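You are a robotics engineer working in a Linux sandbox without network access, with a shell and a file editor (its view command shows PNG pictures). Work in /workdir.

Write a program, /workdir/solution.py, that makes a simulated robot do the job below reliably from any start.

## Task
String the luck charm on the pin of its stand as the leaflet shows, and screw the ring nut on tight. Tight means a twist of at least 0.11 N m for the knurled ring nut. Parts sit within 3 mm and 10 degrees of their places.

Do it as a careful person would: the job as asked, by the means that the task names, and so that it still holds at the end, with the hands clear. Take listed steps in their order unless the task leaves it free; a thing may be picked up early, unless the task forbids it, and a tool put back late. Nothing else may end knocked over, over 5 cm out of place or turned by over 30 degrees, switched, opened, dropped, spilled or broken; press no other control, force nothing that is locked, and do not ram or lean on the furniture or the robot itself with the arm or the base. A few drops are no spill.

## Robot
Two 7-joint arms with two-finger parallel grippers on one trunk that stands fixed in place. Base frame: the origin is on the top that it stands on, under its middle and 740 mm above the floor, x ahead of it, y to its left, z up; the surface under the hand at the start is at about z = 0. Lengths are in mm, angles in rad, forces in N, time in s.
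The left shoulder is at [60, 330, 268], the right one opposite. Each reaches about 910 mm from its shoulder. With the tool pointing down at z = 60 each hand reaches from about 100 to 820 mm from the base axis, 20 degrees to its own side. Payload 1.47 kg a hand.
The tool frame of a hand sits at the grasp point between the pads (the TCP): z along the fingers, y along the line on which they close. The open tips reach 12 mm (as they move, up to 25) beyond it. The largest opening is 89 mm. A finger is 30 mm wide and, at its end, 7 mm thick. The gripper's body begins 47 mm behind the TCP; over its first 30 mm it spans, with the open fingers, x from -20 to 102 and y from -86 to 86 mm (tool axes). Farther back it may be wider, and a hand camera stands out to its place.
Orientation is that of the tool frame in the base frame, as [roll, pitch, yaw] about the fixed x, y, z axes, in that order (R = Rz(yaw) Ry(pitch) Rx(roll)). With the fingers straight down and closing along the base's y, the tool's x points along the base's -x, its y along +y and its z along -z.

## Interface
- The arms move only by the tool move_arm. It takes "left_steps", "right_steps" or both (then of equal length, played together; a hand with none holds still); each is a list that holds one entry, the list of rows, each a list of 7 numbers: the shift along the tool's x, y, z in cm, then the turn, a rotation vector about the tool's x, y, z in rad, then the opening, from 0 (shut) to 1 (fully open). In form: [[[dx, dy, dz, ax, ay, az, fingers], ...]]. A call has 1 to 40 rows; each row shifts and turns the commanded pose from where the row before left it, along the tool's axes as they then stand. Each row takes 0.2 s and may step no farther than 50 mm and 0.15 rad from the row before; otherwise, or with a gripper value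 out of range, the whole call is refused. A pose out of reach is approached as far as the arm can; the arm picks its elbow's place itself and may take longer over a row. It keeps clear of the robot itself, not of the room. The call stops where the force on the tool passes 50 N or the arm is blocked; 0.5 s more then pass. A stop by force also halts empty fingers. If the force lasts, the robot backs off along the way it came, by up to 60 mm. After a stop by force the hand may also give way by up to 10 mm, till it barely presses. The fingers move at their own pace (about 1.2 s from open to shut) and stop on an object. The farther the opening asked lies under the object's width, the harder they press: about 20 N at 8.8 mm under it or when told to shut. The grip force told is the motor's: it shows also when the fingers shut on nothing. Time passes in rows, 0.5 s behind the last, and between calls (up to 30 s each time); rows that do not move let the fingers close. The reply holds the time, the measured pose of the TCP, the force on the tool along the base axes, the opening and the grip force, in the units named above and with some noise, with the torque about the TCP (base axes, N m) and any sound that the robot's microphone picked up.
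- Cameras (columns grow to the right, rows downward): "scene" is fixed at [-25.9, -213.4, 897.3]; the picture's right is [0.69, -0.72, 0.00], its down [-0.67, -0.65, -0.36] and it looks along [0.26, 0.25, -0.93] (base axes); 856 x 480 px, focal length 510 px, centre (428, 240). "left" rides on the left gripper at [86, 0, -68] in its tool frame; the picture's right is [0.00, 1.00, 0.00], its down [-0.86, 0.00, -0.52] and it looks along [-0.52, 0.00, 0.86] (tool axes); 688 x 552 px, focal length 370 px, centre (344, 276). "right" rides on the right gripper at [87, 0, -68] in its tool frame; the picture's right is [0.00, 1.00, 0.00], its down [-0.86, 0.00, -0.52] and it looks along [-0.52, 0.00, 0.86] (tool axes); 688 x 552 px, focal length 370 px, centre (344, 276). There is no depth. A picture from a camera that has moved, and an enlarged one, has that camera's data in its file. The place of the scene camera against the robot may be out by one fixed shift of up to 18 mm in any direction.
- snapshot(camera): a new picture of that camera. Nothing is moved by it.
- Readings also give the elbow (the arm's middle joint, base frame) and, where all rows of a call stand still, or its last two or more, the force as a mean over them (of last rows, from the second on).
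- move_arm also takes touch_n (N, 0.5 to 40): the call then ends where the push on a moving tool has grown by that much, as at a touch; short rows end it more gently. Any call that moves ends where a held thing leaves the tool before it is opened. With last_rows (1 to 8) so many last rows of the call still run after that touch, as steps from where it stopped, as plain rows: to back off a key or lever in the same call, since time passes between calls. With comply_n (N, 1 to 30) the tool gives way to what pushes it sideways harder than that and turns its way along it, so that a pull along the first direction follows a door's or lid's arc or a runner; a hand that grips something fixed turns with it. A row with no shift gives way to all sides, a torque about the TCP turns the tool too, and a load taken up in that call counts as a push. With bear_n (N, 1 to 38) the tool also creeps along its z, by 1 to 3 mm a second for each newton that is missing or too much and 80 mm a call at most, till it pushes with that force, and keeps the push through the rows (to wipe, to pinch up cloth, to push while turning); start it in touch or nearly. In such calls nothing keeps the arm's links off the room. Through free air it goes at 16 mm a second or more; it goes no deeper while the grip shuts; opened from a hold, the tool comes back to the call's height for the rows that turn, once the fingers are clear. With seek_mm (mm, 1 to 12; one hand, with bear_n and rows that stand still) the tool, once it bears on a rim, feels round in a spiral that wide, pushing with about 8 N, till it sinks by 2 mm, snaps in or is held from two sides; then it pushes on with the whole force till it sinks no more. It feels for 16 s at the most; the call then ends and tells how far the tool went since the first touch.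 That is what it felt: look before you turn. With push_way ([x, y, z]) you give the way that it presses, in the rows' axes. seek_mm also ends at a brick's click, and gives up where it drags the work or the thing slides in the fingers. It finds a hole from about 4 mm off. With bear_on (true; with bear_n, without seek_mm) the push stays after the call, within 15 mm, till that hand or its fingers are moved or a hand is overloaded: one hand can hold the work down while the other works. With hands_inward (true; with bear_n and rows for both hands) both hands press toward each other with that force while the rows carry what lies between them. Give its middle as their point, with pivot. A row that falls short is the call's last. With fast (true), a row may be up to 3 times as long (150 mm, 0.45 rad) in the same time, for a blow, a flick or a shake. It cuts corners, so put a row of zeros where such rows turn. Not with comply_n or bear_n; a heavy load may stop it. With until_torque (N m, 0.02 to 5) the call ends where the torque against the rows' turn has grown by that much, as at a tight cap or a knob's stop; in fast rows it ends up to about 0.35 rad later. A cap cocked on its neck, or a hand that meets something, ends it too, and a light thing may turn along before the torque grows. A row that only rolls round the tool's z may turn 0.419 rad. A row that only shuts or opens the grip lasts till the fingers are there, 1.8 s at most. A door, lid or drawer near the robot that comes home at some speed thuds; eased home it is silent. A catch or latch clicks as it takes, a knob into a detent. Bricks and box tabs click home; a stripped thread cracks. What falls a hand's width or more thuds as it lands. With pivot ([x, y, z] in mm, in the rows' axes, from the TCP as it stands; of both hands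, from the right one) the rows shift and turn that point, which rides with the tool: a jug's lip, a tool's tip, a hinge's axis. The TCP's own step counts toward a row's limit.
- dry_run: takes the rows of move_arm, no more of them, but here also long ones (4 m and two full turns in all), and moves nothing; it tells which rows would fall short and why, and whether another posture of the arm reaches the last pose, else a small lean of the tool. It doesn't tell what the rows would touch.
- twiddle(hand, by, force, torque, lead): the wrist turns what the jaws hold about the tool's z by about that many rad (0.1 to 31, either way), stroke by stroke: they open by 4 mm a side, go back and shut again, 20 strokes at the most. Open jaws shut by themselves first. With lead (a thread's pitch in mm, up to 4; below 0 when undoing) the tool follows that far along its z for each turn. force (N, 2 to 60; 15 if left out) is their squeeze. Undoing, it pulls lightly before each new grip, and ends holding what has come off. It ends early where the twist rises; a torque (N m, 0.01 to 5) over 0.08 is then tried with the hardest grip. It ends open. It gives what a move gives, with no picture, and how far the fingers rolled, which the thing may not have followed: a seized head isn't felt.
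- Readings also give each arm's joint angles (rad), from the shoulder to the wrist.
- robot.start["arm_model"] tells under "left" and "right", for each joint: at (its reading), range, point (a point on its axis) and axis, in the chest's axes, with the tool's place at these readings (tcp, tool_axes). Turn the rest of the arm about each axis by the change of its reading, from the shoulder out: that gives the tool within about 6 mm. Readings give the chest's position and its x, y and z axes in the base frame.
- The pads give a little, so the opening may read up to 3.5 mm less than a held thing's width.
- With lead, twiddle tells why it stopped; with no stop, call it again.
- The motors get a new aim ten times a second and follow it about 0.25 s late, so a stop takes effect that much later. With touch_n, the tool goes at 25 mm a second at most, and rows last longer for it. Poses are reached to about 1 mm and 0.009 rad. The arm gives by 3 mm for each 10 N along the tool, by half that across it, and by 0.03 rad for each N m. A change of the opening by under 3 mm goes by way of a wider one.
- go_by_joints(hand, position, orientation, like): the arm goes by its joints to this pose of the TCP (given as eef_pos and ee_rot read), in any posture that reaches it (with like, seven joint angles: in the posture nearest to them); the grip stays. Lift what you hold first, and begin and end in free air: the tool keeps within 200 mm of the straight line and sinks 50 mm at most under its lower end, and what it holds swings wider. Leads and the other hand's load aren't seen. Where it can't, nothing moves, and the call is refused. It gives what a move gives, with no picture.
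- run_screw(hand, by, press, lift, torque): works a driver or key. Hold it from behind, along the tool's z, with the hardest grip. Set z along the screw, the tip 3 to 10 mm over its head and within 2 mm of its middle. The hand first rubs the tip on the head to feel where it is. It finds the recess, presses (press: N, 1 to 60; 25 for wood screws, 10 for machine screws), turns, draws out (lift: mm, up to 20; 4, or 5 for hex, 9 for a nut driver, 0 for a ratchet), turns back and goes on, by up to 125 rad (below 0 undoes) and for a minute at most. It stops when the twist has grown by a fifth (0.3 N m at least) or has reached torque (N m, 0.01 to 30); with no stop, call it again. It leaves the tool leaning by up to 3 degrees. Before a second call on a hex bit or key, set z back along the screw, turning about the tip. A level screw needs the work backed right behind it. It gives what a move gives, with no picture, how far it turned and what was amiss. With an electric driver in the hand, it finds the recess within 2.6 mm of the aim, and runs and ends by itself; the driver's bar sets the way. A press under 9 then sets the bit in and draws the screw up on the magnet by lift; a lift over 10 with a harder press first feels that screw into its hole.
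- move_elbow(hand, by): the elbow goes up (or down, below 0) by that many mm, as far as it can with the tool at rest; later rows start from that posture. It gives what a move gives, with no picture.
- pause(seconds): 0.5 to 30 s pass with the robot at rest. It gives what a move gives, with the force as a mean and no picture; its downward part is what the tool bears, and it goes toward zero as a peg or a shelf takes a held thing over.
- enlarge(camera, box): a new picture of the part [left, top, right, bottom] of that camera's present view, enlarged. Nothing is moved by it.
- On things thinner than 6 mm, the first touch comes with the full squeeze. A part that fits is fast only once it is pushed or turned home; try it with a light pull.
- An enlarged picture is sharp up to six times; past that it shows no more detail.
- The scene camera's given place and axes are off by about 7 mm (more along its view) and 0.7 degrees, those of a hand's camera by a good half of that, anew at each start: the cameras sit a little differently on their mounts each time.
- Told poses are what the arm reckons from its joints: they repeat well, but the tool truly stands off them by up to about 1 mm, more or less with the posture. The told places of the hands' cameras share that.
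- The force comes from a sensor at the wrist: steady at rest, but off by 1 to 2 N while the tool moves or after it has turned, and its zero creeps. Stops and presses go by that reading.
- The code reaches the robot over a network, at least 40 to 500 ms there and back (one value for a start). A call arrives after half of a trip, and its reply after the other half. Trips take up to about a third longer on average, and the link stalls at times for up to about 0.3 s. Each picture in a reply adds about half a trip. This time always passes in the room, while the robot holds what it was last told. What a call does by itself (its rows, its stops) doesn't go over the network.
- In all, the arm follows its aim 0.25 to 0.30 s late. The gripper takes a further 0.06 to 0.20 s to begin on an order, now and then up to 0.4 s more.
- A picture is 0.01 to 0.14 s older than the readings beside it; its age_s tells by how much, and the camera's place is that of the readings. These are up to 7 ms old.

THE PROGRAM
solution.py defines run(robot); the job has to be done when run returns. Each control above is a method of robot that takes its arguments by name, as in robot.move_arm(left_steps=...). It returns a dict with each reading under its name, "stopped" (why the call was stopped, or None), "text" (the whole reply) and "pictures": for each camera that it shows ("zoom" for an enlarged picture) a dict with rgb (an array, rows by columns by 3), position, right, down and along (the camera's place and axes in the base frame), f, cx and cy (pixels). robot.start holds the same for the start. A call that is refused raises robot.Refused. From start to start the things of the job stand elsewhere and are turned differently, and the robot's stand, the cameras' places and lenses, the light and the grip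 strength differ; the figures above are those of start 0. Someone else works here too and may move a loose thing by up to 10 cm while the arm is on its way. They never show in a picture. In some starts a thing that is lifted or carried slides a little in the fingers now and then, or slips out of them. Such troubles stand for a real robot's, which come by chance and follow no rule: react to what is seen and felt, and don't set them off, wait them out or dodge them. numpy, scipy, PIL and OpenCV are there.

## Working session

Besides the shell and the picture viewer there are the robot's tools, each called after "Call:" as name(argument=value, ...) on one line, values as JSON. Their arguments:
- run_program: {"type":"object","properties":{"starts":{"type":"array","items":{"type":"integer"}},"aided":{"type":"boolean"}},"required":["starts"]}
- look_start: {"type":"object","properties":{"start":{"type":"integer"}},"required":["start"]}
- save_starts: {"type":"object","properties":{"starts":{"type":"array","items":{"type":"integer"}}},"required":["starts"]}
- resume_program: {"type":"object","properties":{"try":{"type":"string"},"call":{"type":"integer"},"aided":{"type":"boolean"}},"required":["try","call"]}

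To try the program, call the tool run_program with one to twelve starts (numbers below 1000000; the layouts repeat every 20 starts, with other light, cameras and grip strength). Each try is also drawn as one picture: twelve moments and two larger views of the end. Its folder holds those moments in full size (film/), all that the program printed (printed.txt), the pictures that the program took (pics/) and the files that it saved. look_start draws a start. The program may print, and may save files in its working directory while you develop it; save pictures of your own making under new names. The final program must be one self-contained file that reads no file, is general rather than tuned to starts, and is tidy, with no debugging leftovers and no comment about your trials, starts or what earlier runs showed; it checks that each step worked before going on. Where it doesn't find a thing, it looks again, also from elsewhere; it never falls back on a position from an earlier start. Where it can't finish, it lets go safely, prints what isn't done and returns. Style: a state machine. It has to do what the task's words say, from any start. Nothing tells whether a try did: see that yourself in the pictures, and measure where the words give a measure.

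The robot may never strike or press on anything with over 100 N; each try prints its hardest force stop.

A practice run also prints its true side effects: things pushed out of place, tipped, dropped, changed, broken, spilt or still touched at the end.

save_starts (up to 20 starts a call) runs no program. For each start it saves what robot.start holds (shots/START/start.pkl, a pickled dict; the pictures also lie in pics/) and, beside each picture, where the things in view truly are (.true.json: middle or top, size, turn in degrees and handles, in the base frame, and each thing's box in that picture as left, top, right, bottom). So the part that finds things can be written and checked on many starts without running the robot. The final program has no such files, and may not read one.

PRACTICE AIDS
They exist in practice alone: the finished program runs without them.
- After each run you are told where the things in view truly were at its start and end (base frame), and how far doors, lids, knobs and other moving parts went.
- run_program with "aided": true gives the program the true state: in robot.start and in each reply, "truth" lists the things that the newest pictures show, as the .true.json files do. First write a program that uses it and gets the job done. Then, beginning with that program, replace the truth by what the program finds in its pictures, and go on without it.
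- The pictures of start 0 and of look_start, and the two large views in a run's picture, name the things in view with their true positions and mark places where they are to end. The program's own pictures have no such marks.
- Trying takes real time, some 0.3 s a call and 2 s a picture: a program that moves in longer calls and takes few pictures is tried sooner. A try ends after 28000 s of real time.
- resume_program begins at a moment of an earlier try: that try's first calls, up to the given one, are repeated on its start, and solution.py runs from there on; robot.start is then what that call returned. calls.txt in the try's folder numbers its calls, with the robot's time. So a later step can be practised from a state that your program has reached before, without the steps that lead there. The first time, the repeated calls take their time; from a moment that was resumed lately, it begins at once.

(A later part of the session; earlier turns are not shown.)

View /workdir/v/m.png

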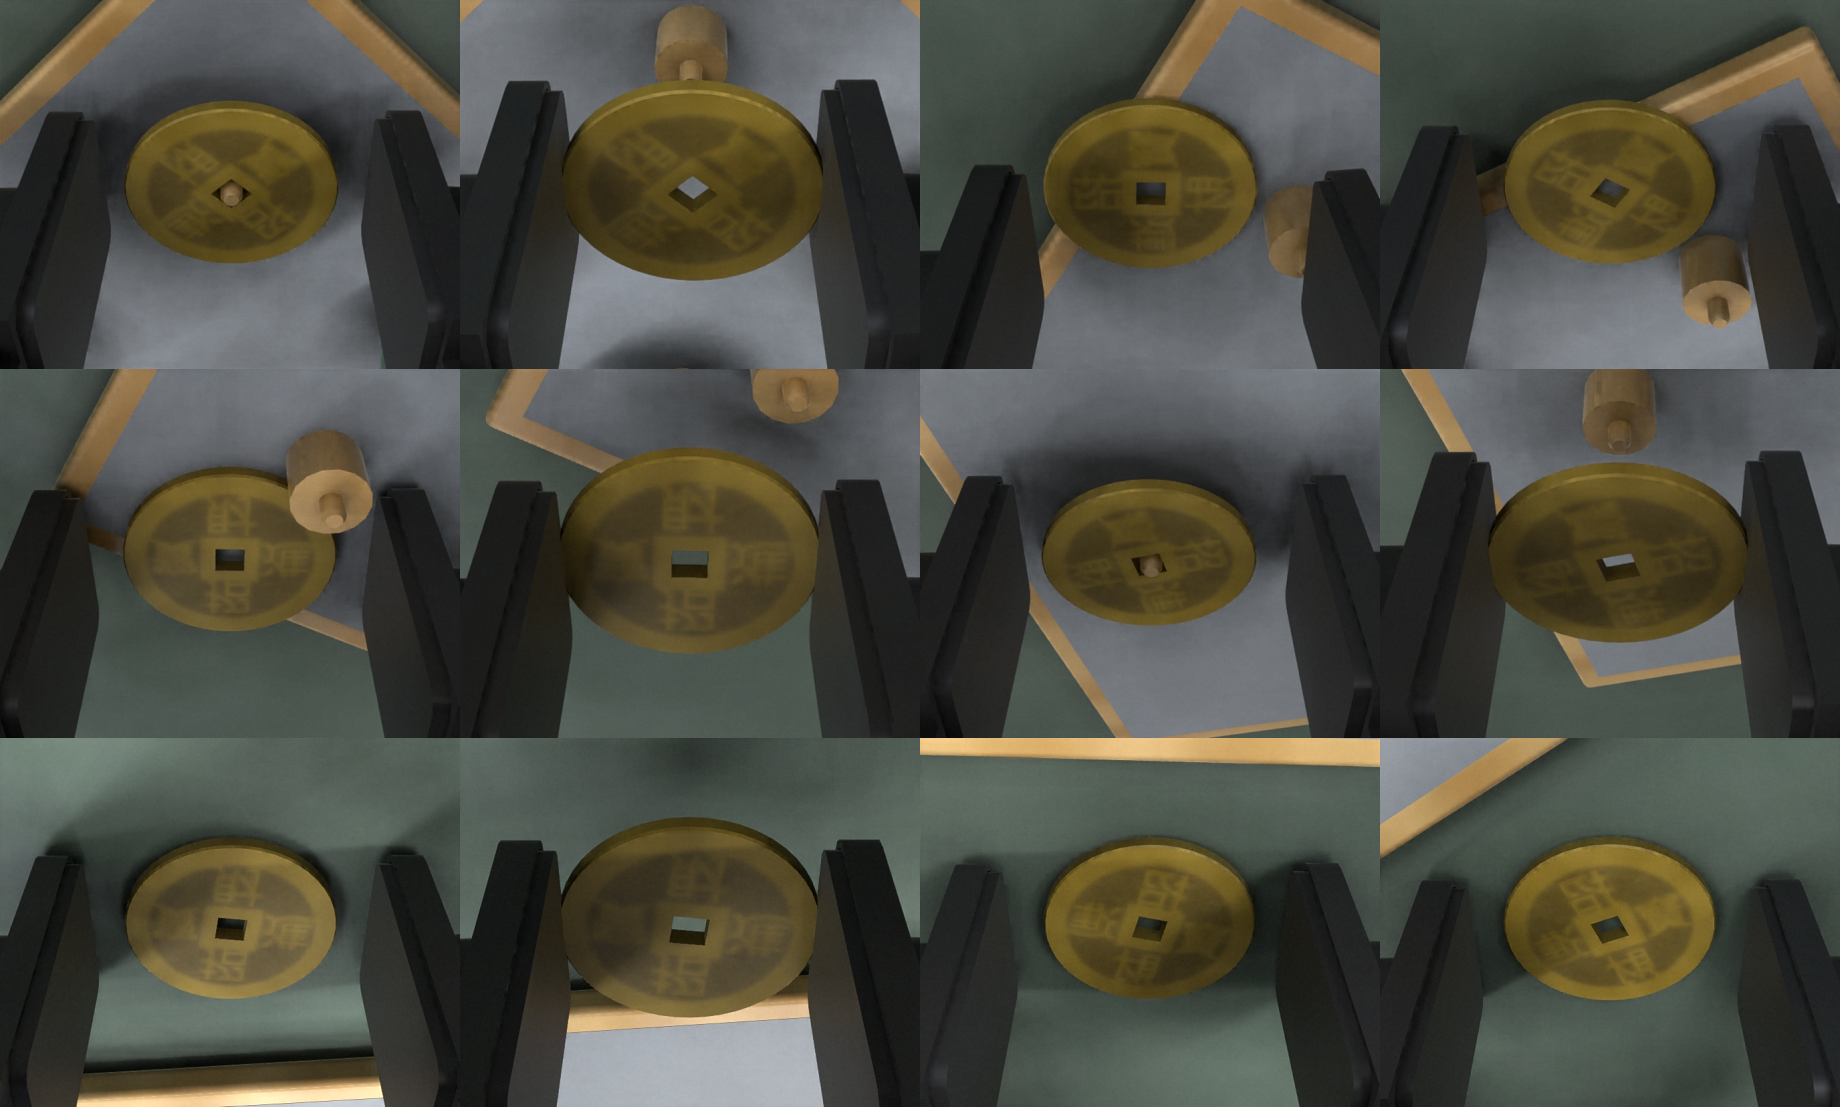

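```bash
cd /workdir && ls && wc -l src/*.py && cat mk.sh && cat src/a_base.py src/b_camera.py
```

```text
ba0.py
col.py
dist.py
explib.py
geo.py
leaf.py
lg.py
lib.py
mk.sh
mont.py
pics
prof.py
runs
shots
sm.py
solution.py
src
start0
t_cmd.py
t_ik.py
t_loose.py
t_map.py
t_nut.py
t_opt.py
t_opt2.py
t_p2.py
t_pin.py
t_plan.py
t_prof.py
t_scale.py
t_x.py
tr.py
v
  101 src/a_base.py
  186 src/b_camera.py
  173 src/c_shape.py
  171 src/d_scene.py
  183 src/e_arm.py
  109 src/f_grasp.py
  424 src/g_job.py
   30 src/x_cap.py
   20 src/x_data.py
   69 src/x_nut.py
   16 src/x_torque.py
   42 src/z_log.py
 1524 total
#!/bin/bash
cd /workdir
cat src/[a-h]_*.py > lib.py; echo "
def DEBUG(*a): print(*[round(float(x),2) if isinstance(x,(float,np.floating)) else x for x in a])" >> lib.py
cat lib.py $1 src/z_log.py > solution.py
"""String the luck charm on the pin of its stand and screw the ring nut on tight.

The job is a state machine (class Job).  Both hand cameras survey the table and calibrate their own
mounts from the overlap of their pictures.  Each part is then measured from near by, picked up,
measured again in the fingers together with the tip of the pin, and lowered over the pin with a force
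guard.  Lengths are in mm, angles in rad, places in the base frame unless a name says otherwise.
"""
import heapq
from dataclasses import dataclass
from enum import Enum, auto
from functools import cached_property
from itertools import combinations, product

import cv2
import numpy as np
from scipy.optimize import least_squares
from scipy.spatial.transform import Rotation

# --------------------------------------------------------------------------------------- geometry

UP = np.array([0.0, 0.0, 1.0])
FINGERS_DOWN = np.diag([-1.0, 1.0, -1.0])


def unit(vector):
    return vector / np.linalg.norm(vector, axis=-1, keepdims=True)


def turn(rotation_vector):
    return Rotation.from_rotvec(rotation_vector).as_matrix()


def turn_vector(matrix):
    return Rotation.from_matrix(matrix).as_rotvec()


def angle_between(a, b):
    return np.arctan2(np.linalg.norm(np.cross(a, b)), a @ b)


def swing(a, b):
    """The shortest rotation that takes the direction a to the direction b."""
    axis = np.cross(a, b)
    return turn(axis * angle_between(a, b) / max(np.linalg.norm(axis), 1e-12))


def tool_axes(yaw, pitch=0.0):
    """Fingers down, the camera looking toward `yaw`; a pitch above zero raises the camera."""
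    return turn(yaw * UP) @ FINGERS_DOWN @ turn([0.0, pitch, 0.0])


def yaw_of(axes):
    """The yaw of a tool orientation, as tool_axes takes it."""
    return np.arctan2(-axes[0, 1], axes[1, 1])


def at_height(point, z):
    return np.array([point[0], point[1], z], float)


def level_distance(a, b):
    return np.hypot(a[0] - b[0], a[1] - b[1])


def meeting_point(origins, targets):
    """Where the rays from the origins through the targets come nearest to each other, and by how much they miss it."""
    across = [np.eye(3) - np.outer(ray, ray) for ray in unit(np.subtract(targets, origins))]
    point = np.linalg.solve(sum(across), sum(a @ origin for a, origin in zip(across, origins)))
    return point, max(np.linalg.norm(a @ (point - origin)) for a, origin in zip(across, origins))


def ramp(value, zero, one):
    return np.clip((value - zero) / (one - zero), 0.0, 1.0)


@dataclass
class Pose:
    """A place and an orientation (the columns of `axes`)."""
    place: np.ndarray
    axes: np.ndarray

    def __matmul__(self, other):
        return Pose(self.place + self.axes @ other.place, self.axes @ other.axes)

    def inverse(self):
        return Pose(-self.axes.T @ self.place, self.axes.T)

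    def apply(self, points):
        return np.asarray(points) @ self.axes.T + self.place

    def shifted(self, by):
        return Pose(self.place + by, self.axes)

    @property
    def axis(self):
        return self.axes[:, 2]


class Trouble(Exception):
    """A step that has not worked."""


# ---------------------------------------------------------------------------------------- cameras

TABLE_TINT = np.array([0.87, 1.0, 0.92])    # the green mat, where white paper is neutral

# Hue (degrees: from, to) and least saturation of each material.
PAINTS = {
    "rosewood": (13.0, 33.0, 0.30),
    "lacquer": (-15.0, 13.0, 0.40),
    "porcelain": (200.0, 245.0, 0.25),
    "jade": (115.0, 165.0, 0.25),
    "brass": (34.0, 68.0, 0.35),
}
GREYS = {"slate": 1.15, "onyx": 0.8}        # the lightest that each gets, as a multiple of the mat


class Camera:
    """What is learnt about a hand camera: its colour cast and the error of its told mount."""

    def __init__(self):
        self.calibrated = False
        self.balance = np.ones(3)
        self.error = Pose(np.zeros(3), np.eye(3))
        self.offset = np.zeros(3)       # between its told places and those of the tool

    def learn_colours(self, views):
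        """The mat fills most of a survey picture and is its greenest large area."""
        pixels = np.concatenate([view.rgb[:300:4, ::4].reshape(-1, 3) for view in views]) + 1.0
        green = pixels[:, 1] / np.sqrt(pixels[:, 0] * pixels[:, 2])
        low, high = np.percentile(green, [10, 80])
        mat = pixels[abs(green - high) < 0.5 * (high - low)]
        self.balance = TABLE_TINT / np.median(mat / mat[:, 1:2], axis=0)

    def learn_mount(self, views):
        """Finds the mount for which the rays of matching picture features meet."""
        matcher = cv2.BFMatcher()
        pairs = []
        for a, b in combinations(views, 2):
            if min(len(a.features[0]), len(b.features[0])) < 8:
                continue
            if np.linalg.norm(a.told.place - b.told.place) < 15.0:
                continue
            good = [(best.queryIdx, best.trainIdx)
                    for best, second in matcher.knnMatch(a.features[1], b.features[1], 2)
                    if best.distance < 0.7 * second.distance]
            if good:
                in_a, in_b = np.transpose(good)
                pairs.append((a, b, a.features[0][in_a], b.features[0][in_b]))
        if not pairs:
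            raise Trouble("the pictures of a hand camera have nothing in common")

        def misses(x):
            error, found = Pose(x[:3], turn(x[3:])), []
            for a, b, rays_a, rays_b in pairs:
                pose_a, pose_b = a.told @ error, b.told @ error
                rays_b = rays_b @ pose_b.axes.T
                plane_a = np.cross(pose_b.place - pose_a.place, rays_a @ pose_a.axes.T)
                plane_b = np.cross(pose_b.place - pose_a.place, rays_b)
                found.append(a.f * (plane_a * rays_b).sum(1) / np.sqrt((plane_a ** 2 + plane_b ** 2).sum(1)))
            return np.concatenate(found)

        x = np.zeros(6)
        for pixels in (4.0, 1.0, 0.4):
            x = least_squares(misses, x, loss="cauchy", f_scale=pixels, x_scale=[1.0] * 3 + [0.003] * 3).x
        if np.sum(abs(misses(x)) < 0.5) < 100 or np.linalg.norm(x[:3]) > 30.0:
            raise Trouble("a hand camera could not be calibrated")
        self.error = Pose(x[:3], turn(x[3:]))
        self.offset = np.linalg.lstsq(np.vstack([np.hstack([view.tool.axes, np.eye(3)]) for view in views]),
                                      np.concatenate([view.tool.place - view.told.place for view in views]),
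                                      rcond=None)[0][3:]
        self.calibrated = True


class View:
    """One picture of a hand camera, with the pose of the tool when it was taken."""

    def __init__(self, picture, camera, tool, opening):
        self.rgb = np.asarray(picture["rgb"], np.uint8)
        self.camera = camera
        axes = np.column_stack([picture["right"], picture["down"], picture["along"]])
        self.told = Pose(np.array(picture["position"], float), turn(turn_vector(axes)))
        self.tool = tool
        self.opening = opening
        self.f = float(picture["f"])
        self.centre = np.array([picture["cx"], picture["cy"]], float) - 0.5
        self._likeness = {}

    @property
    def pose(self):
        return self.told.shifted(self.camera.offset) @ self.camera.error

    def project(self, points):
        local = self.pose.inverse().apply(points)
        return self.centre + self.f * local[..., :2] / np.maximum(local[..., 2:], 1.0)

    def local_rays(self, pixels):
        flat = (np.asarray(pixels, float) - self.centre) / self.f
        return unit(np.concatenate([flat, np.ones(flat.shape[:-1] + (1,))], -1))

    def on_plane(self, pixels, point, normal=UP):
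        pose = self.pose
        rays = self.local_rays(pixels) @ pose.axes.T
        return pose.place + rays * np.asarray((point - pose.place) @ normal / (rays @ normal))[..., None]

    def scale(self, point):
        """Pixels to the mm at that point."""
        return self.f / max(self.pose.inverse().apply(point)[2], 1.0)

    def sample(self, image, points, outside=0.0):
        """The values of an image of this view at points in the room."""
        return sample(image, self.project(points), outside)

    def cover(self, solids):
        """A mask of the pixels that the convex solids (each a cloud of points) take up."""
        mask = np.zeros(self.rgb.shape[:2], np.uint8)
        for solid in solids:
            corners = np.clip(self.project(solid), -8000, 8000).round().astype(np.int32)
            cv2.fillConvexPoly(mask, cv2.convexHull(corners), 1)
        return mask

    @cached_property
    def fingers(self):
        """A generous mask of the hand's own fingers."""
        inner = self.opening / 2 - 3.0
        solids = [self.tool.apply(list(product((-17, 17), side * np.array([inner, inner + thick]), (-50, end))))
                  for side in (-1, 1) for thick, end in ((17, 27), (40, -18))]
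        return self.cover(solids)

    @cached_property
    def features(self):
        grey = cv2.cvtColor(self.rgb, cv2.COLOR_RGB2GRAY)
        sift = cv2.SIFT_create(nfeatures=900, contrastThreshold=0.02)
        spots, looks = sift.detectAndCompute(grey, 1 - self.fingers)
        pixels = np.reshape([spot.pt for spot in spots], (-1, 2)) - 0.25     # SIFT's own offset
        return self.local_rays(pixels), looks

    @cached_property
    def colour(self):
        return cv2.GaussianBlur((self.rgb * self.camera.balance).astype(np.float32), (0, 0), 0.8)

    @cached_property
    def hsv(self):
        hsv = cv2.cvtColor(self.colour, cv2.COLOR_RGB2HSV)
        hsv[..., 0] = (hsv[..., 0] + 60.0) % 360.0 - 60.0
        return hsv

    @cached_property
    def tone(self):
        return np.sqrt(self.colour)

    @cached_property
    def darkness(self):
        return -np.log(self.colour.mean(2) + 5.0)

    @cached_property
    def mat_value(self):
        """How light the mat is, which tells the exposure."""
        mat = self.likeness("mat") > 0.5
        return np.median(self.hsv[..., 2][mat] if mat.any() else self.hsv[..., 2])

    def likeness(self, paint):
        """For each pixel, from 0 to 1: how much it looks like that material."""
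        if paint not in self._likeness:
            hue, saturation, value = np.moveaxis(self.hsv, -1, 0)
            if paint in PAINTS:
                first, last, least = PAINTS[paint]
                like = (ramp(hue, first - 3, first + 3) * ramp(hue, last + 3, last - 3)
                        * ramp(saturation, least - 0.07, least + 0.07) * ramp(saturation * value, 4.0, 9.0))
            elif paint in GREYS:
                like = ((1 - self.likeness("mat")) * ramp(saturation, 0.3, 0.2)
                        * ramp(value / self.mat_value / GREYS[paint], 1.1, 0.9))
            else:
                red, green, blue = np.moveaxis(cv2.blur(self.colour, (3, 3)) + 1.0, -1, 0)
                like = ramp(green / np.sqrt(red * blue), 1.04, 1.08) * ramp(saturation, 0.28, 0.22)
            self._likeness[paint] = like.astype(np.float32)
        return self._likeness[paint]


def sample(image, pixels, outside=0.0):
    """Interpolated values of an image at an array of (column, row)."""
    grid = np.asarray(pixels, np.float32)
    grid = grid.reshape(-1, grid.shape[-2] if grid.ndim > 1 else 1, 2)
    values = cv2.remap(image, grid, None, cv2.INTER_LINEAR, borderMode=cv2.BORDER_CONSTANT,
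                       borderValue=(outside,) * 3)
    return values.reshape(np.shape(pixels)[:-1] + image.shape[2:])
```

```bash
cd /workdir && cat src/c_shape.py
```

```text
# ----------------------------------------------------------------------------------- parts, shapes

def circle(radius, z=0.0, count=48):
    angles = np.linspace(0.0, 2 * np.pi, count, endpoint=False)
    return np.column_stack([radius * np.cos(angles), radius * np.sin(angles), np.full(count, z)])


def lathe(*profile):
    """A convex turned solid about z, as a cloud of points; the profile holds (radius, z)."""
    return np.concatenate([circle(radius, z) for radius, z in profile])


def hoop(radius, wire, z):
    """An upright ring, as short convex pieces."""
    section = circle(wire, count=10) + [radius, 0.0, 0.0]
    cuts = [section @ turn([0.0, angle, 0.0]).T + z * UP for angle in np.linspace(0.0, 2 * np.pi, 15)]
    return [np.concatenate(ends) for ends in zip(cuts, cuts[1:])]


@dataclass(eq=False)
class Shape:
    """A kind of thing, with its hole along z and its origin where the fingers take it."""
    name: str
    paint: str
    width: float
    foot: float                 # from the origin down to the lower face
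    top: float                  # from the origin up to the highest point
    solids: list
    bore: tuple = None          # radius and z of the hole's dark rim

    def outline(self, pose, view, spacing=1.0):
        """Points of the shape that lie on its outline in the view, and the outward picture normals."""
        solids = [pose.apply(solid) for solid in self.solids]
        step = spacing * view.scale(pose.place)
        points, normals = [], []
        for solid in solids:
            pixels = view.project(solid)
            order = cv2.convexHull(pixels.astype(np.float32), returnPoints=False)[:, 0]
            sides = np.roll(pixels[order], -1, 0) - pixels[order]
            lengths = np.linalg.norm(sides, axis=1)
            ends = np.concatenate([[0.0], np.cumsum(lengths)])
            at = np.arange(step / 2, ends[-1], step)
            i = np.searchsorted(ends, at) - 1
            share = ((at - ends[i]) / lengths[i])[:, None]
            points.append((1 - share) * solid[order[i]] + share * solid[np.roll(order, -1)[i]])
            normals.append(sides[i, ::-1] * [1, -1] / lengths[i, None])
        points, normals = np.concatenate(points), np.concatenate(normals)
        if len(solids) > 1:
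            outside = sample(view.cover(solids), view.project(points) + 2.0 * normals) == 0
            return points[outside], normals[outside]
        return points, normals

    def bore_rim(self, pose, view):
        """The same for the rim of the hole, if an end of it faces the camera."""
        facing = unit(view.pose.place - pose.place) @ pose.axis
        if self.bore is None or abs(facing) < 0.5:
            return None
        points = pose.apply(circle(self.bore[0], np.sign(facing) * self.bore[1], 24))
        pixels = view.project(points)
        normals = unit((np.roll(pixels, -1, 0) - np.roll(pixels, 1, 0))[:, ::-1] * [1, -1])
        return points, normals * np.sign(((pixels - pixels.mean(0)) * normals).sum(1))[:, None]


def bead(name, paint, width, height, end_width):
    """A bead whose side is half an ellipse."""
    angles = np.linspace(-np.pi / 2, np.pi / 2, 15)
    side = zip((end_width + (width - end_width) * np.cos(angles)) / 2, height * np.sin(angles) / 2)
    return Shape(name, paint, width, height / 2, height / 2, [lathe(*side)], bore=(2.55, height / 2 - 0.5))


ROSEWOOD = bead("rosewood bead", "rosewood", 24.0, 18.0, 15.0)
LACQUER = bead("lacquer bead", "lacquer", 25.8, 26.2, 14.5)
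PORCELAIN = bead("porcelain bead", "porcelain", 22.0, 16.9, 14.1)
JADE = Shape("jade disc", "jade", 38.5, 4.5, 4.5, [lathe((19.0, -3.35), (19.0, 3.35))])
COIN = Shape("brass coin", "brass", 36.0, 1.1, 1.1, [lathe((17.88, -1.0), (17.88, 1.0))])
NUT = Shape("ring nut", "brass", 22.0, 8.0, 29.0,
            [lathe((9.8, -8.0), (10.8, -7.0), (10.8, 3.7), (10.4, 4.7), (2.3, 11.0)), *hoop(8.94, 1.63, 18.1)])
AMBER = bead("amber bead", "brass", 24.0, 20.0, 14.0)
ONYX = bead("onyx bead", "onyx", 22.0, 17.0, 13.3)
PIN_TIP = Shape("pin", "brass", 4.0, 9.0, 0.0, [lathe((1.0, 0.0), (2.02, -1.1), (2.02, -9.0))])

LEAFLET_ORDER = (ROSEWOOD, COIN, JADE, LACQUER, JADE, COIN, PORCELAIN, NUT)


# ------------------------------------------------------------------- fitting a shape to pictures

def find_edges(view, inside, points, normals, reach):
    """Seeks a sharp edge across an expected outline, preferring that of the area which the image `inside` marks.

    Returns for each point the normal of the plane through the camera and that edge, and whether an
    edge was found within `reach` mm.
    """
    scale = view.scale(points.mean(0))
    band = max(2, round(0.6 * scale))
    span = max(2, round(reach * scale))
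    offsets = np.arange(-span - band, span + band + 1)
    pixels, tangents = view.project(points), normals[:, ::-1] * [1, -1]
    grid = pixels[:, None] + offsets[:, None] * normals[:, None]
    tones = np.mean([sample(view.tone, grid + along * tangents[:, None], np.nan) for along in (-2, 0, 2)], axis=0)
    sharpness = np.nan_to_num(np.linalg.norm(np.gradient(tones, axis=1), axis=2))
    total = np.cumsum(sample(inside, grid), axis=1)
    contrast = (2 * total[:, band:-band] - total[:, :-2 * band] - total[:, 2 * band:]) / band
    merit = np.sqrt(sharpness[:, band:-band]) * (1.0 + contrast) * (1.0 - 0.4 * (offsets[band:-band] / span) ** 2)
    rows, best = np.arange(len(points)), np.argmax(merit, axis=1)
    near = best[:, None] + band + np.arange(-2, 3)
    weight = sharpness[rows[:, None], near] ** 2 + 1e-9
    pixels = pixels + normals * ((weight * offsets[near]).sum(1) / weight.sum(1))[:, None]
    planes = unit(np.cross(view.local_rays(pixels), view.local_rays(pixels + tangents)))
    return planes @ view.pose.axes.T, sharpness[rows, best + band] > 2.5 * np.median(sharpness, axis=1) + 0.02


def fit(shape, guess, view, leeway, frame=np.eye(3)):
    """The pose near the guess at which the shape's outline lies on the edges in the view.

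    `leeway` tells how far off the guess may be: three shifts and three turns along the axes of
    `frame`.  Returns the pose and the share of the outline that has been found.
    """
    pose, share = guess, 0.0
    prior = np.kron(np.eye(2), frame.T) / np.array(leeway)[:, None]
    for reach in np.minimum([2.0, 1.4, 0.9, 0.6, 0.4], shape.width / 10):
        rows, misses, found = [], [], []
        for inside, mark in ((view.likeness(shape.paint), shape.outline(pose, view, min(0.8, shape.width / 12))),
                             (view.darkness, shape.bore_rim(pose, view))):
            if mark is not None:
                planes, seen = find_edges(view, inside, *mark, reach)
                rows.append(np.hstack([planes, np.cross(mark[0] - pose.place, planes)]))
                misses.append(((view.pose.place - mark[0]) * planes).sum(1))
                found.append(seen)
        rows, misses, found = np.concatenate(rows), np.concatenate(misses), np.concatenate(found)
        off = np.concatenate([pose.place - guess.place, turn_vector(pose.axes @ guess.axes.T)])
        change = np.zeros(6)
        for tolerance in reach * np.array([1.0, 0.5, 0.3, 0.25, 0.25]):
            weight = found / np.hypot(1.0, (misses - rows @ change) / tolerance) / 0.35
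            change = np.linalg.lstsq(np.vstack([rows * weight[:, None], prior]),
                                     np.concatenate([misses * weight, -prior @ off]), rcond=None)[0]
        pose = Pose(pose.place + change[:3], turn(change[3:]) @ pose.axes)
        share = np.mean(found & (abs(misses - rows @ change) < 0.2))
    return pose, share


def search(shape, guess, view, radius):
    """Slides the shape across the view to where its outline has its colour inside and another outside.
    Returns the pose and that contrast (1 at best)."""
    scale, step = view.scale(guess.place), min(0.7, shape.width / 13)
    points, normals = shape.outline(guess, view, shape.width / 14)
    steps = np.arange(-radius, radius + 0.1, step) * scale
    shifts = np.stack(np.meshgrid(steps, steps), -1).reshape(-1, 1, 2)
    inner, outer = (view.project(points) + shifts + side * 1.1 * step * scale * normals for side in (-1, 1))
    jump = np.linalg.norm(sample(view.tone, inner) - sample(view.tone, outer, np.nan), axis=2)
    like = view.likeness(shape.paint)
    contrast = np.nan_to_num(sample(like, inner) * (jump + 1.0 - sample(like, outer)) / (jump + 1.5)).mean(1)
    best = np.argmax(contrast)
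    place = view.on_plane(view.project(guess.place) + shifts[best, 0], guess.place, view.pose.axis)
    return Pose(place, guess.axes), contrast[best]


def resting_attitudes(shape, tilt):
    """Orientations in which the shape may rest with its hole that far from upright."""
    spins = np.linspace(0.0, np.pi, 6 if shape is NUT else 1, endpoint=False)
    headings = np.linspace(0.0, 2 * np.pi, 1 + round(15 * np.sin(tilt)), endpoint=False)
    return [turn(heading * UP) @ turn([0.0, tilt, 0.0]) @ turn(spin * UP) for heading, spin in product(headings, spins)]


def best_fit(shape, guesses, view, radius, leeway, frame=np.eye(3), nudges=()):
    """Seeks the shape about each of the guesses, and fits the likeliest, also after each of the nudges.
    Returns the best pose and how sure it is, from 0 to 1."""
    found = sorted((search(shape, guess, view, radius) for guess in guesses), key=lambda hit: -hit[1])
    starts = [pose for pose, _ in found[:3]] + [found[0][0] @ nudge for nudge in nudges]
    fits = [fit(shape, pose, view, leeway, frame) for pose in starts]
    return max(((pose, np.sqrt(share * search(shape, pose, view, 0.0)[1])) for pose, share in fits),
               key=lambda hit: hit[1])
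```

```bash
cd /workdir && cat src/d_scene.py
```

```text
# ------------------------------------------------------------------------------ the table in plan

CELL = 2.0
PLAN = np.stack(np.meshgrid(np.arange(-40.0, 760.0, CELL), np.arange(-680.0, 680.0, CELL), 0.0,
                            indexing="ij"), -1)[:, :, 0]
IN_REACH = (PLAN[..., 0] > 40.0) & (PLAN[..., 0] < 700.0) & (abs(PLAN[..., 1]) < 520.0)

BOARD_SIZE = (140.0, 200.0, 8.0)
STAND_SIZE = (132.0, 132.0, 20.0)
LEAFLET_SIZE = (193.0, 420.0, 265.0)
LEAFLET_FACE = np.array([-0.89, 0.0, 0.456])    # the normal of the page, which leans back
PEG_Z = 18.0                                    # where a disc lies on its peg
COLLAR_Z = 118.0                                # where the first part lies on the pin
PIN_Z = 212.0


@dataclass
class Block:
    """An upright box on the table, with its front cut to a slope if `face` is given."""
    pose: Pose
    size: tuple
    face: np.ndarray = None

    def level_gap(self, points):
        return (abs(self.pose.inverse().apply(points)[..., :2]) - np.divide(self.size[:2], 2)).max(-1)

    def gap(self, points):
        gap = np.maximum(self.level_gap(points), points[..., 2] - self.size[2])
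        if self.face is not None:
            gap = np.maximum(gap, (self.pose.inverse().apply(points) + [self.size[0] / 2, 0, 0]) @ self.face)
        return gap


@dataclass
class Column:
    """An upright cylinder on the table; `top` is the middle of its upper face."""
    top: np.ndarray
    radius: float

    def gap(self, points):
        x, y, z = np.moveaxis(points - self.top, -1, 0)
        return np.maximum(np.hypot(x, y) - self.radius, z)


@dataclass(eq=False)
class Part:
    """A loose thing on the table."""
    shape: Shape
    pose: Pose

    def gap(self, points):
        return Column(self.pose.place + self.shape.top * UP, self.shape.width / 2).gap(points)


def ring_mean(plan, inner, outer):
    """For each cell, the mean of the plan between these distances from it."""
    along = np.arange(-np.ceil(outer / CELL), np.ceil(outer / CELL) + 1) * CELL
    distance = np.hypot(*np.meshgrid(along, along))
    ring = (inner <= distance) & (distance <= outer)
    return cv2.filter2D(plan, -1, ring / ring.sum())


def find_block(plan, size, degrees, what):
    """The pose of the rectangle of that size which stands out most in the plan, at one of these turns."""
    inner = np.round(np.array(size[1::-1]) / CELL / 2 - 0.5).astype(int) * 2 + 1
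    outer = inner + 8
    side = max(plan.shape)
    layers = np.dstack([plan, IN_REACH.astype(np.float32)])
    best = (0.4, None)
    for degree in degrees:
        to_plan = cv2.getRotationMatrix2D((side / 2, side / 2), float(degree), 1.0)
        to_plan[:, 2] += (np.array(plan.shape[::-1]) - side) / 2
        turned, in_reach = cv2.split(cv2.warpAffine(layers, to_plan, (side, side), borderMode=cv2.BORDER_REPLICATE,
                                                    flags=cv2.INTER_LINEAR | cv2.WARP_INVERSE_MAP))
        core, whole = (cv2.boxFilter(turned, -1, box.tolist(), normalize=False) for box in (inner, outer))
        contrast = core / inner.prod() - (whole - core) / (outer.prod() - inner.prod())
        _, score, _, spot = cv2.minMaxLoc(in_reach * contrast)
        if score > best[0]:
            column, row = to_plan @ [*spot, 1.0]
            best = (score, Pose(PLAN[0, 0] + CELL * np.array([row, column, 0.0]), turn(np.radians(degree) * UP)))
    if best[1] is None:
        raise Trouble(f"the {what} is not to be seen")
    DEBUG(what, best[0], best[1].place, np.degrees(turn_vector(best[1].axes)[2]))
    return best[1]


class Scene:
    """Where things stand on the table, as the survey pictures show it."""

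    def __init__(self, views, shapes):
        self.views = views
        self.hidden = [view.fingers for view in views]
        ground = ramp(self.plan("mat", 0.0), 0.08, 0.2)
        covered = 1.0 - ground
        dark = covered * self.plan("slate", STAND_SIZE[2])
        self.stand = Block(find_block(dark, STAND_SIZE, range(-45, 45, 2), "stand"), STAND_SIZE)
        covered[self.stand.level_gap(PLAN) < 2.0] = 0.0
        self.platforms = [self.stand]
        for _ in range(2):
            board = Block(find_block(covered, BOARD_SIZE, np.arange(-90, 90, 1.5), "board"), BOARD_SIZE)
            covered[board.level_gap(PLAN) < 2.0] = 0.0
            self.platforms.append(board)
        self.leaflet = Block(find_block(covered, LEAFLET_SIZE, range(-30, 31), "leaflet"), LEAFLET_SIZE, LEAFLET_FACE)
        self.clearings = PLAN[::15, ::15][(IN_REACH & (ring_mean(ground, 0.0, 50.0) > 0.98))[::15, ::15]]
        for platform in self.platforms:
            ground[platform.level_gap(PLAN) < 0.0] = 1.0
        charm = lathe((22.0, 45.0), (22.0, PIN_Z + 30.0)) + self.stand.pose.place
        self.hidden = [view.fingers | view.cover([charm]) for view in views]
        self.parts = self.find_parts(shapes, ring_mean(ground, 0.0, 30.0) > 0.45)

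    def plan(self, paint, z):
        """For each cell at that height: how much it looks like the material, in the mean of the views."""
        total, count = np.zeros((2, *PLAN.shape[:2]), np.float32)
        for view, hidden in zip(self.views, self.hidden):
            like = view.sample(np.where(hidden, np.nan, view.likeness(paint)), PLAN + z * UP, np.nan)
            x, y, down = np.moveaxis(view.pose.place - PLAN, -1, 0)
            seen = np.isfinite(like) & (np.hypot(x, y) < 1.5 * down)
            total[seen] += like[seen]
            count += seen
        return total / np.maximum(count, 2.0)

    def find_parts(self, shapes, on_table):
        """The best round patch of colour for each of the shapes, the large ones first."""
        plans, parts = {}, []
        for shape in sorted(shapes, key=lambda shape: -shape.width):
            if shape.paint not in plans:
                plans[shape.paint] = self.plan(shape.paint, 15.0)
            plan, radius = plans[shape.paint], shape.width / 2
            score = on_table * (ring_mean(plan, 3.0, radius - 2.0) - ring_mean(plan, radius + 5.0, radius + 11.0))
            best = np.unravel_index(np.argmax(score), score.shape)
            DEBUG(shape.name, score[best], PLAN[best])
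            if score[best] > (0.65 if shape is COIN else 0.3):
                parts.append(Part(shape, Pose(PLAN[best], np.eye(3))))
                plan[np.linalg.norm(PLAN - PLAN[best], axis=-1) < radius + 3.0] = 0.0
        alike = sorted((part for part in parts if part.shape in (NUT, AMBER)), key=self.brightness)
        with_nut = len(alike) == 2 or all(self.brightness(part) < 1.22 for part in alike)
        for part, shape in zip(alike, (NUT, AMBER) if with_nut else (AMBER,)):
            part.shape = shape
        for part in parts:
            floor = self.floor(part.pose.place)
            on_peg = part.shape in (COIN, JADE) and floor == BOARD_SIZE[2]
            part.pose = part.pose.shifted(((PEG_Z if on_peg else floor) + part.shape.foot) * UP)
        return parts

    def brightness(self, part):
        """How light the darker spots of a yellow part are: amber glows, while brass mirrors the room."""
        points = np.concatenate([circle(radius, 15.0) for radius in (5.0, 7.0)]) + part.pose.place
        values = [view.sample(view.hsv, points)[view.sample(view.likeness("brass"), points) > 0.5, 2] / view.mat_value
                  for view in self.views]
        DEBUG("brightness", part.pose.place, np.percentile(np.concatenate(values), [10, 25, 50, 90]))
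        return np.percentile(np.concatenate(values), 25)

    def parts_of(self, shape):
        return [part for part in self.parts if part.shape is shape]

    def floor(self, place, within=3.0):
        """The height of the highest surface so near that place."""
        return max([0.0] + [platform.size[2] for platform in self.platforms if platform.level_gap(place) < within])

    def walls(self):
        """The leaflet and the wall behind it."""
        return [self.leaflet, Block(self.leaflet.pose @ Pose(np.array([310.0, 0, 0]), np.eye(3)), (400, 3000, 1000))]

    def obstacles(self, without=None):
        """Everything that a hand has to keep clear of, except the table and the arms."""
        pin = self.stand.pose.place
        return [*self.walls(), *self.platforms, *(part for part in self.parts if part is not without),
                Column(at_height(pin, COLLAR_Z + 3.0), 55.0), Column(at_height(pin, PIN_Z), 20.0),
                Column(110.0 * UP, 72.0), Column(900.0 * UP, 40.0)]
```

```bash
cd /workdir && cat src/e_arm.py src/f_grasp.py
```

```text
# ------------------------------------------------------------------------------------------- arms

FULL_OPENING = 88.7
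FINGER_END = 25.0       # how far the nearly shut tips reach beyond the TCP
TRAVEL_Z = 305.0        # clear of pin and leaflet, with the wrist below the shelf on the wall


def above(pose):
    return Pose(at_height(pose.place, TRAVEL_Z), pose.axes)


class Linkage:
    """The kinematics of one arm, from the robot's own model of it."""

    def __init__(self, start, name):
        model = start["arm_model"][name]
        chest = Pose(np.array(start["chest position"], float), np.transpose(start["chest axes"]))
        self.rest = np.array(model["at"])
        self.limits = np.transpose(model["range"]) + np.outer([1, -1], [0.2, 0.2, 0.2, 0.04, 0.2, 0.2, 0.2])
        self.points = chest.apply(model["point"])
        self.axes = unit(np.array(model["axis"]) @ chest.axes.T)
        self.tool = chest @ Pose(np.array(model["tcp"]), np.transpose(model["tool_axes"]))
        self.shoulder = self.points[0]
        self.side = np.sign(self.shoulder[1])

    def bearing(self, place):
        return np.arctan2(place[1] - self.shoulder[1], place[0] - self.shoulder[0])

    def forward(self, joints):
        """The pose of the tool and the places of the joints."""
        motion, places = Pose(np.zeros(3), np.eye(3)), []
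        for point, rotation in zip(self.points, turn(self.axes * (joints - self.rest)[:, None])):
            places.append(motion.apply(point))
            motion = motion @ Pose(point - rotation @ point, rotation)
        return motion @ self.tool, np.array(places)

    def solve(self, goal, tuck=0.1):
        """Joint angles for that pose with the elbow up, or None if it is out of reach.
        `tuck` weighs against an elbow that stands out to the side, where a wall may be."""
        def misses(joints):
            tool, places = self.forward(joints)
            outward = self.side * (places[2:4, 1] - self.shoulder[1])
            return np.concatenate([tool.place - goal.place, 300.0 * turn_vector(tool.axes @ goal.axes.T),
                                   tuck * np.maximum(outward - 35.0, 0.0), [3.0 * joints[2]]])

        bearing = self.bearing(goal.place)
        roll = self.side * (yaw_of(goal.axes) - bearing) % (2 * np.pi)
        seed = [-self.side * bearing, -0.2, 0.0, 2.2, 0.0, 1.0, roll - np.pi]
        found = least_squares(misses, seed, ftol=1e-3, x_scale=0.1, max_nfev=80)
        within = np.all((self.limits[0] < found.x) & (found.x < self.limits[1]))
        return found.x if within and np.linalg.norm(found.fun[:6]) < 2.0 else None

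    def reaches(self, goal):
        return self.solve(goal, tuck=0.0) is not None and self.solve(above(goal)) is not None


class Arm:
    """One arm with its gripper and camera."""

    def __init__(self, robot, name):
        self.robot, self.name = robot, name
        self.linkage = Linkage(robot.start, name)
        self.side = self.linkage.side
        self.read(robot.start)
        self.opening = FULL_OPENING
        self.camera = Camera()
        self.lens = self._view(robot.start["pictures"][name])

    def read(self, reply):
        def reading(key):
            return np.array(reply[f"{self.name}_{key}"], float)

        self.tool = Pose(reading("eef_pos"), Rotation.from_euler("xyz", reading("ee_rot")).as_matrix())
        self.aim = self.tool.place
        self.width = float(reading("width"))
        self.force = reading("ft_force")
        self.torque = reading("wrist_torque")
        self.joints = reading("joint angles")
        return reply["stopped"]

    def pose_at(self, place, roll, pitch=0.0):
        """A pose with the last joint `roll` away from its stop: 0 to 2 pi."""
        return Pose(np.array(place, float), tool_axes(self.linkage.bearing(place) + self.side * roll, pitch))

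    # Pictures

    def look(self):
        return self._view(self.robot.snapshot(camera=self.name)["pictures"][self.name])

    def look_closely(self, points, margin):
        """An enlarged picture that shows the points with so many mm around them."""
        points = (self.lens.tool @ self.tool.inverse()).apply(np.atleast_2d(points))
        pixels = self.lens.project(points)
        size = np.array(self.lens.rgb.shape[1::-1], float)
        wanted = np.ptp(pixels, axis=0) + 2 * margin * self.lens.scale(points.mean(0))
        half = size * np.clip(max(wanted / size), 1 / 6, 1.0) / 2
        middle = np.clip((pixels.min(0) + pixels.max(0)) / 2, half, size - half)
        box = [int(round(edge)) for edge in (*(middle - half), *(middle + half))]
        return self._view(self.robot.enlarge(camera=self.name, box=box)["pictures"]["zoom"])

    def _view(self, picture):
        return View(picture, self.camera, self.tool, self.width)

    # Motion

    def rows(self, goal, step):
        """Rows for move_arm that go straight to the goal, so many mm at a time."""
        shift, spin = goal.place - self.aim, turn_vector(self.tool.axes.T @ goal.axes)
        count = max(1, int(np.ceil(max(np.linalg.norm(shift) / step, np.linalg.norm(spin) / 0.1))))
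        rows = [[*(shift @ self.tool.axes @ turn(spin * i / count) / count / 10), *(spin / count),
                 self.opening / FULL_OPENING] for i in range(count)]
        return np.array(rows).tolist()

    def still(self):
        return [[0.0] * 6 + [self.opening / FULL_OPENING]]

    def play(self, rows, **options):
        """Runs the rows; returns why they were stopped, or None."""
        for first in range(0, len(rows), 40):
            steps = {f"{self.name}_steps": [rows[first:first + 40]]}
            stopped = self.read(self.robot.move_arm(**steps, **options))
            if stopped:
                return stopped
        return None

    def move(self, goal, step=25.0, **options):
        """Goes straight through free air, and checks that it has arrived."""
        self.check_arrival(goal, self.play(self.rows(goal, step) + self.still(), **options))
        self.aim = self.aim + np.clip(goal.place - self.aim, -1.0, 1.0) / 2     # the tool scatters about its aim

    def check_arrival(self, goal, stopped):
        if stopped:
            raise Trouble(f"the {self.name} arm was {stopped}")
        miss = self.tool.inverse() @ goal
        if np.linalg.norm(miss.place) > 8.0 or np.linalg.norm(turn_vector(miss.axes)) > 0.06:
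            raise Trouble(f"the {self.name} arm fell short of its aim")

    def feel(self, goal, newtons, step):
        """Goes gently toward the goal; tells whether it has met something.  A first touch is tried once more."""
        return all(self.play(self.rows(goal, step) + self.still(), touch_n=newtons) for _ in range(2))

    def creep(self, goal):
        """Goes where free air is expected, but an obstacle might be."""
        met = self.feel(goal, 7.0, 25.0)
        self.check_arrival(goal, "stopped by something in its way" if met else None)

    def can_go(self, goal):
        """Asks the robot whether the arm can go straight there without meeting the robot itself."""
        return "every row is in reach" in self._dry_run(goal)

    def can_reach(self, goal):
        """Whether the arm can take up that pose at all, and the pose above it."""
        return self.linkage.reaches(goal) and "no clear posture" not in self._dry_run(goal)

    def _dry_run(self, goal):
        return self.robot.dry_run(**{f"{self.name}_steps": [self.rows(goal, 40.0)]})["text"]

    def grip(self, opening):
        self.opening = float(np.clip(opening, 0.0, FULL_OPENING))
        self.play(self.still())

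    def rise(self):
        if abs(self.tool.place[2] - TRAVEL_Z) > 10.0:
            self.move(above(self.tool))

    def travel(self, goal):
        """Goes at travelling height to the pose above the goal; in two legs where one would arch too much."""
        self.rise()
        joints = self.linkage.solve(above(goal))
        if joints is None:
            raise Trouble(f"the {self.name} arm cannot reach {goal.place.round()}")
        middle = (self.joints + joints) / 2
        halfway = self.linkage.forward(middle)[0]
        if abs(halfway.place[2] - TRAVEL_Z) > 20.0:
            self._go_by_joints(above(halfway), middle)
        self._go_by_joints(above(goal), joints)

    def _go_by_joints(self, goal, joints):
        reply = self.robot.go_by_joints(hand=self.name, position=goal.place.tolist(), like=joints.tolist(),
                                        orientation=Rotation.from_matrix(goal.axes).as_euler("xyz").tolist())
        self.check_arrival(goal, self.read(reply))


# --------------------------------------------------------------------------------- grasp planning

SLACK = 11.0        # how much wider than a part the fingers open
SQUEEZE = 10.0      # how much narrower than a part they are told to shut


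def lattice(*spans):
    axes = [np.linspace(low, high, int(abs(high - low) / 10.0) + 2) for low, high in spans]
    return np.stack(np.meshgrid(*axes), -1).reshape(-1, 3)


def hand_points(opening):
    """Points that fill the hand, in the tool frame, and the room that each should have around it."""
    inner = opening / 2
    finger = np.concatenate([lattice((-15, 15), (inner, inner + 7), (5, FINGER_END)),
                             lattice((-15, 15), (inner, inner + 15), (-18, 0)),
                             lattice((-18, 18), (inner, inner + 40), (-47, -25))])
    points = np.concatenate([finger, finger * [1, -1, 1],
                             lattice((-25, 25), (-inner - 42, inner + 42), (-47, -65)),     # body
                             lattice((-38, 38), (-52, 52), (-70, -75)),
                             lattice((-58, -35), (-28, 28), (-78, -120)),                   # cable box
                             lattice((72, 112), (-20, 20), (-54, -100)),                    # camera
                             lattice((35, 95), (-15, 15), (-98, -125))])                    # its strut
    return points, np.interp(points[:, 2], [-70.0, FINGER_END], [16.0, 5.0])


def roominess(tool, hand, obstacles):
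    """How much of the room that it should have the hand gets at its tightest spot; 0 or less if it hits."""
    points = tool.apply(hand[0])
    gaps = np.min([points[:, 2] + 4.0] + [obstacle.gap(points) for obstacle in obstacles], axis=0)
    return min(1.0, (gaps / hand[1]).min())


@dataclass(eq=False)
class Grasp:
    """A way to take a part."""
    part: Part
    arm: Arm
    axes: np.ndarray    # of the tool
    offset: float       # how far along the tool's x the part sits
    floor: float        # the height that the fingertips stay above

    @property
    def depth(self):
        """How far the tips get past the middle of the part, as the floor lets their lower corner go."""
        rise, _, drop = self.axes[2]
        spare = self.part.pose.place[2] - self.floor - 1.8 - (15.0 * abs(rise) + self.offset * rise)
        return min(spare / -drop, 9.0, self.part.shape.foot + 6.0)

    @property
    def tool(self):
        return Pose(self.part.pose.place - self.axes @ [self.offset, 0.0, FINGER_END - self.depth], self.axes)

    def awkwardness(self):
        """A cost for slanting, shallow and off-centre holds, and for reaching across."""
        place, hole = self.part.pose.place, self.axes.T @ self.part.pose.axis
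        lean = np.arccos(np.clip(-hole[2] if self.part.shape is NUT else abs(hole[2]), -1.0, 1.0))
        if abs(hole[1]) > 0.35 or self.depth < -0.8 - 0.4 * self.part.shape.foot:
            return np.inf
        roll = self.arm.side * (yaw_of(self.axes) - self.arm.linkage.bearing(place)) % (2 * np.pi)
        across = max(0.0, 30.0 - self.arm.side * place[1])
        return (abs(self.axes[2, 0]) + lean + lean ** 2 + 3.0 * abs(hole[1]) + abs(self.offset / 12.0) ** 3
                + 0.2 * max(0.0, 6.0 - self.depth) + (across / 150.0) ** 2 + 0.02 * abs(roll - 2.0))

    def crowding(self, hand, obstacles):
        """A cost for lack of room."""
        room = roominess(self.tool, hand, [obstacle for obstacle in obstacles
                                           if not (isinstance(obstacle, Block) and obstacle.size[2] <= self.floor)])
        return 3.0 * (1.0 - room) ** 2 if room > 0.0 else np.inf

    def resembles(self, other):
        return (self.arm is other.arm and level_distance(self.part.pose.place, other.part.pose.place) < 15.0
                and np.trace(self.axes.T @ other.axes) > 2.8)


def surroundings(part, scene, arms):
    """The hand as it opens for the part, and the obstacles near that part."""
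    obstacles = scene.obstacles(without=part)
    for arm, (z, radius) in product(arms, ((15.0, 64.0), (340.0, 50.0))):
        obstacles.append(Column(at_height(arm.linkage.shoulder, z), radius))
    return hand_points(part.shape.width + SLACK), [near for near in obstacles if near.gap(part.pose.place) < 200.0]


def plan_grasps(part, scene, arms, failed=(), dearest=12.0):
    """Yields grasps that have room and are in reach, the best first; those like a failed one come later."""
    around = surroundings(part, scene, arms)
    floors = {min(scene.floor(part.pose.place, within), part.pose.place[2]) for within in (0.0, 45.0)}
    queue = []
    for turn_number, (arm, yaw, pitch) in enumerate(product(arms, np.arange(0, 360, 7.5), np.arange(-8, 11) / 10)):
        axes = tool_axes(np.radians(yaw), pitch)
        for offset, floor in product((-10, -7, -4, 0, 4, 7, 10), floors):
            grasp = Grasp(part, arm, axes, offset, floor)
            cost = grasp.awkwardness()
            if cost < dearest:
                queue.append((cost + sum(map(grasp.resembles, failed)), len(queue), False, turn_number, grasp))
    heapq.heapify(queue)
    tried = set()
    while queue and queue[0][0] < dearest:
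        cost, number, complete, turn_number, grasp = heapq.heappop(queue)
        if turn_number in tried:
            continue
        if not complete:
            heapq.heappush(queue, (cost + grasp.crowding(*around), number, True, turn_number, grasp))
            continue
        tried.add(turn_number)
        if grasp.arm.linkage.reaches(grasp.tool):
            yield grasp
```

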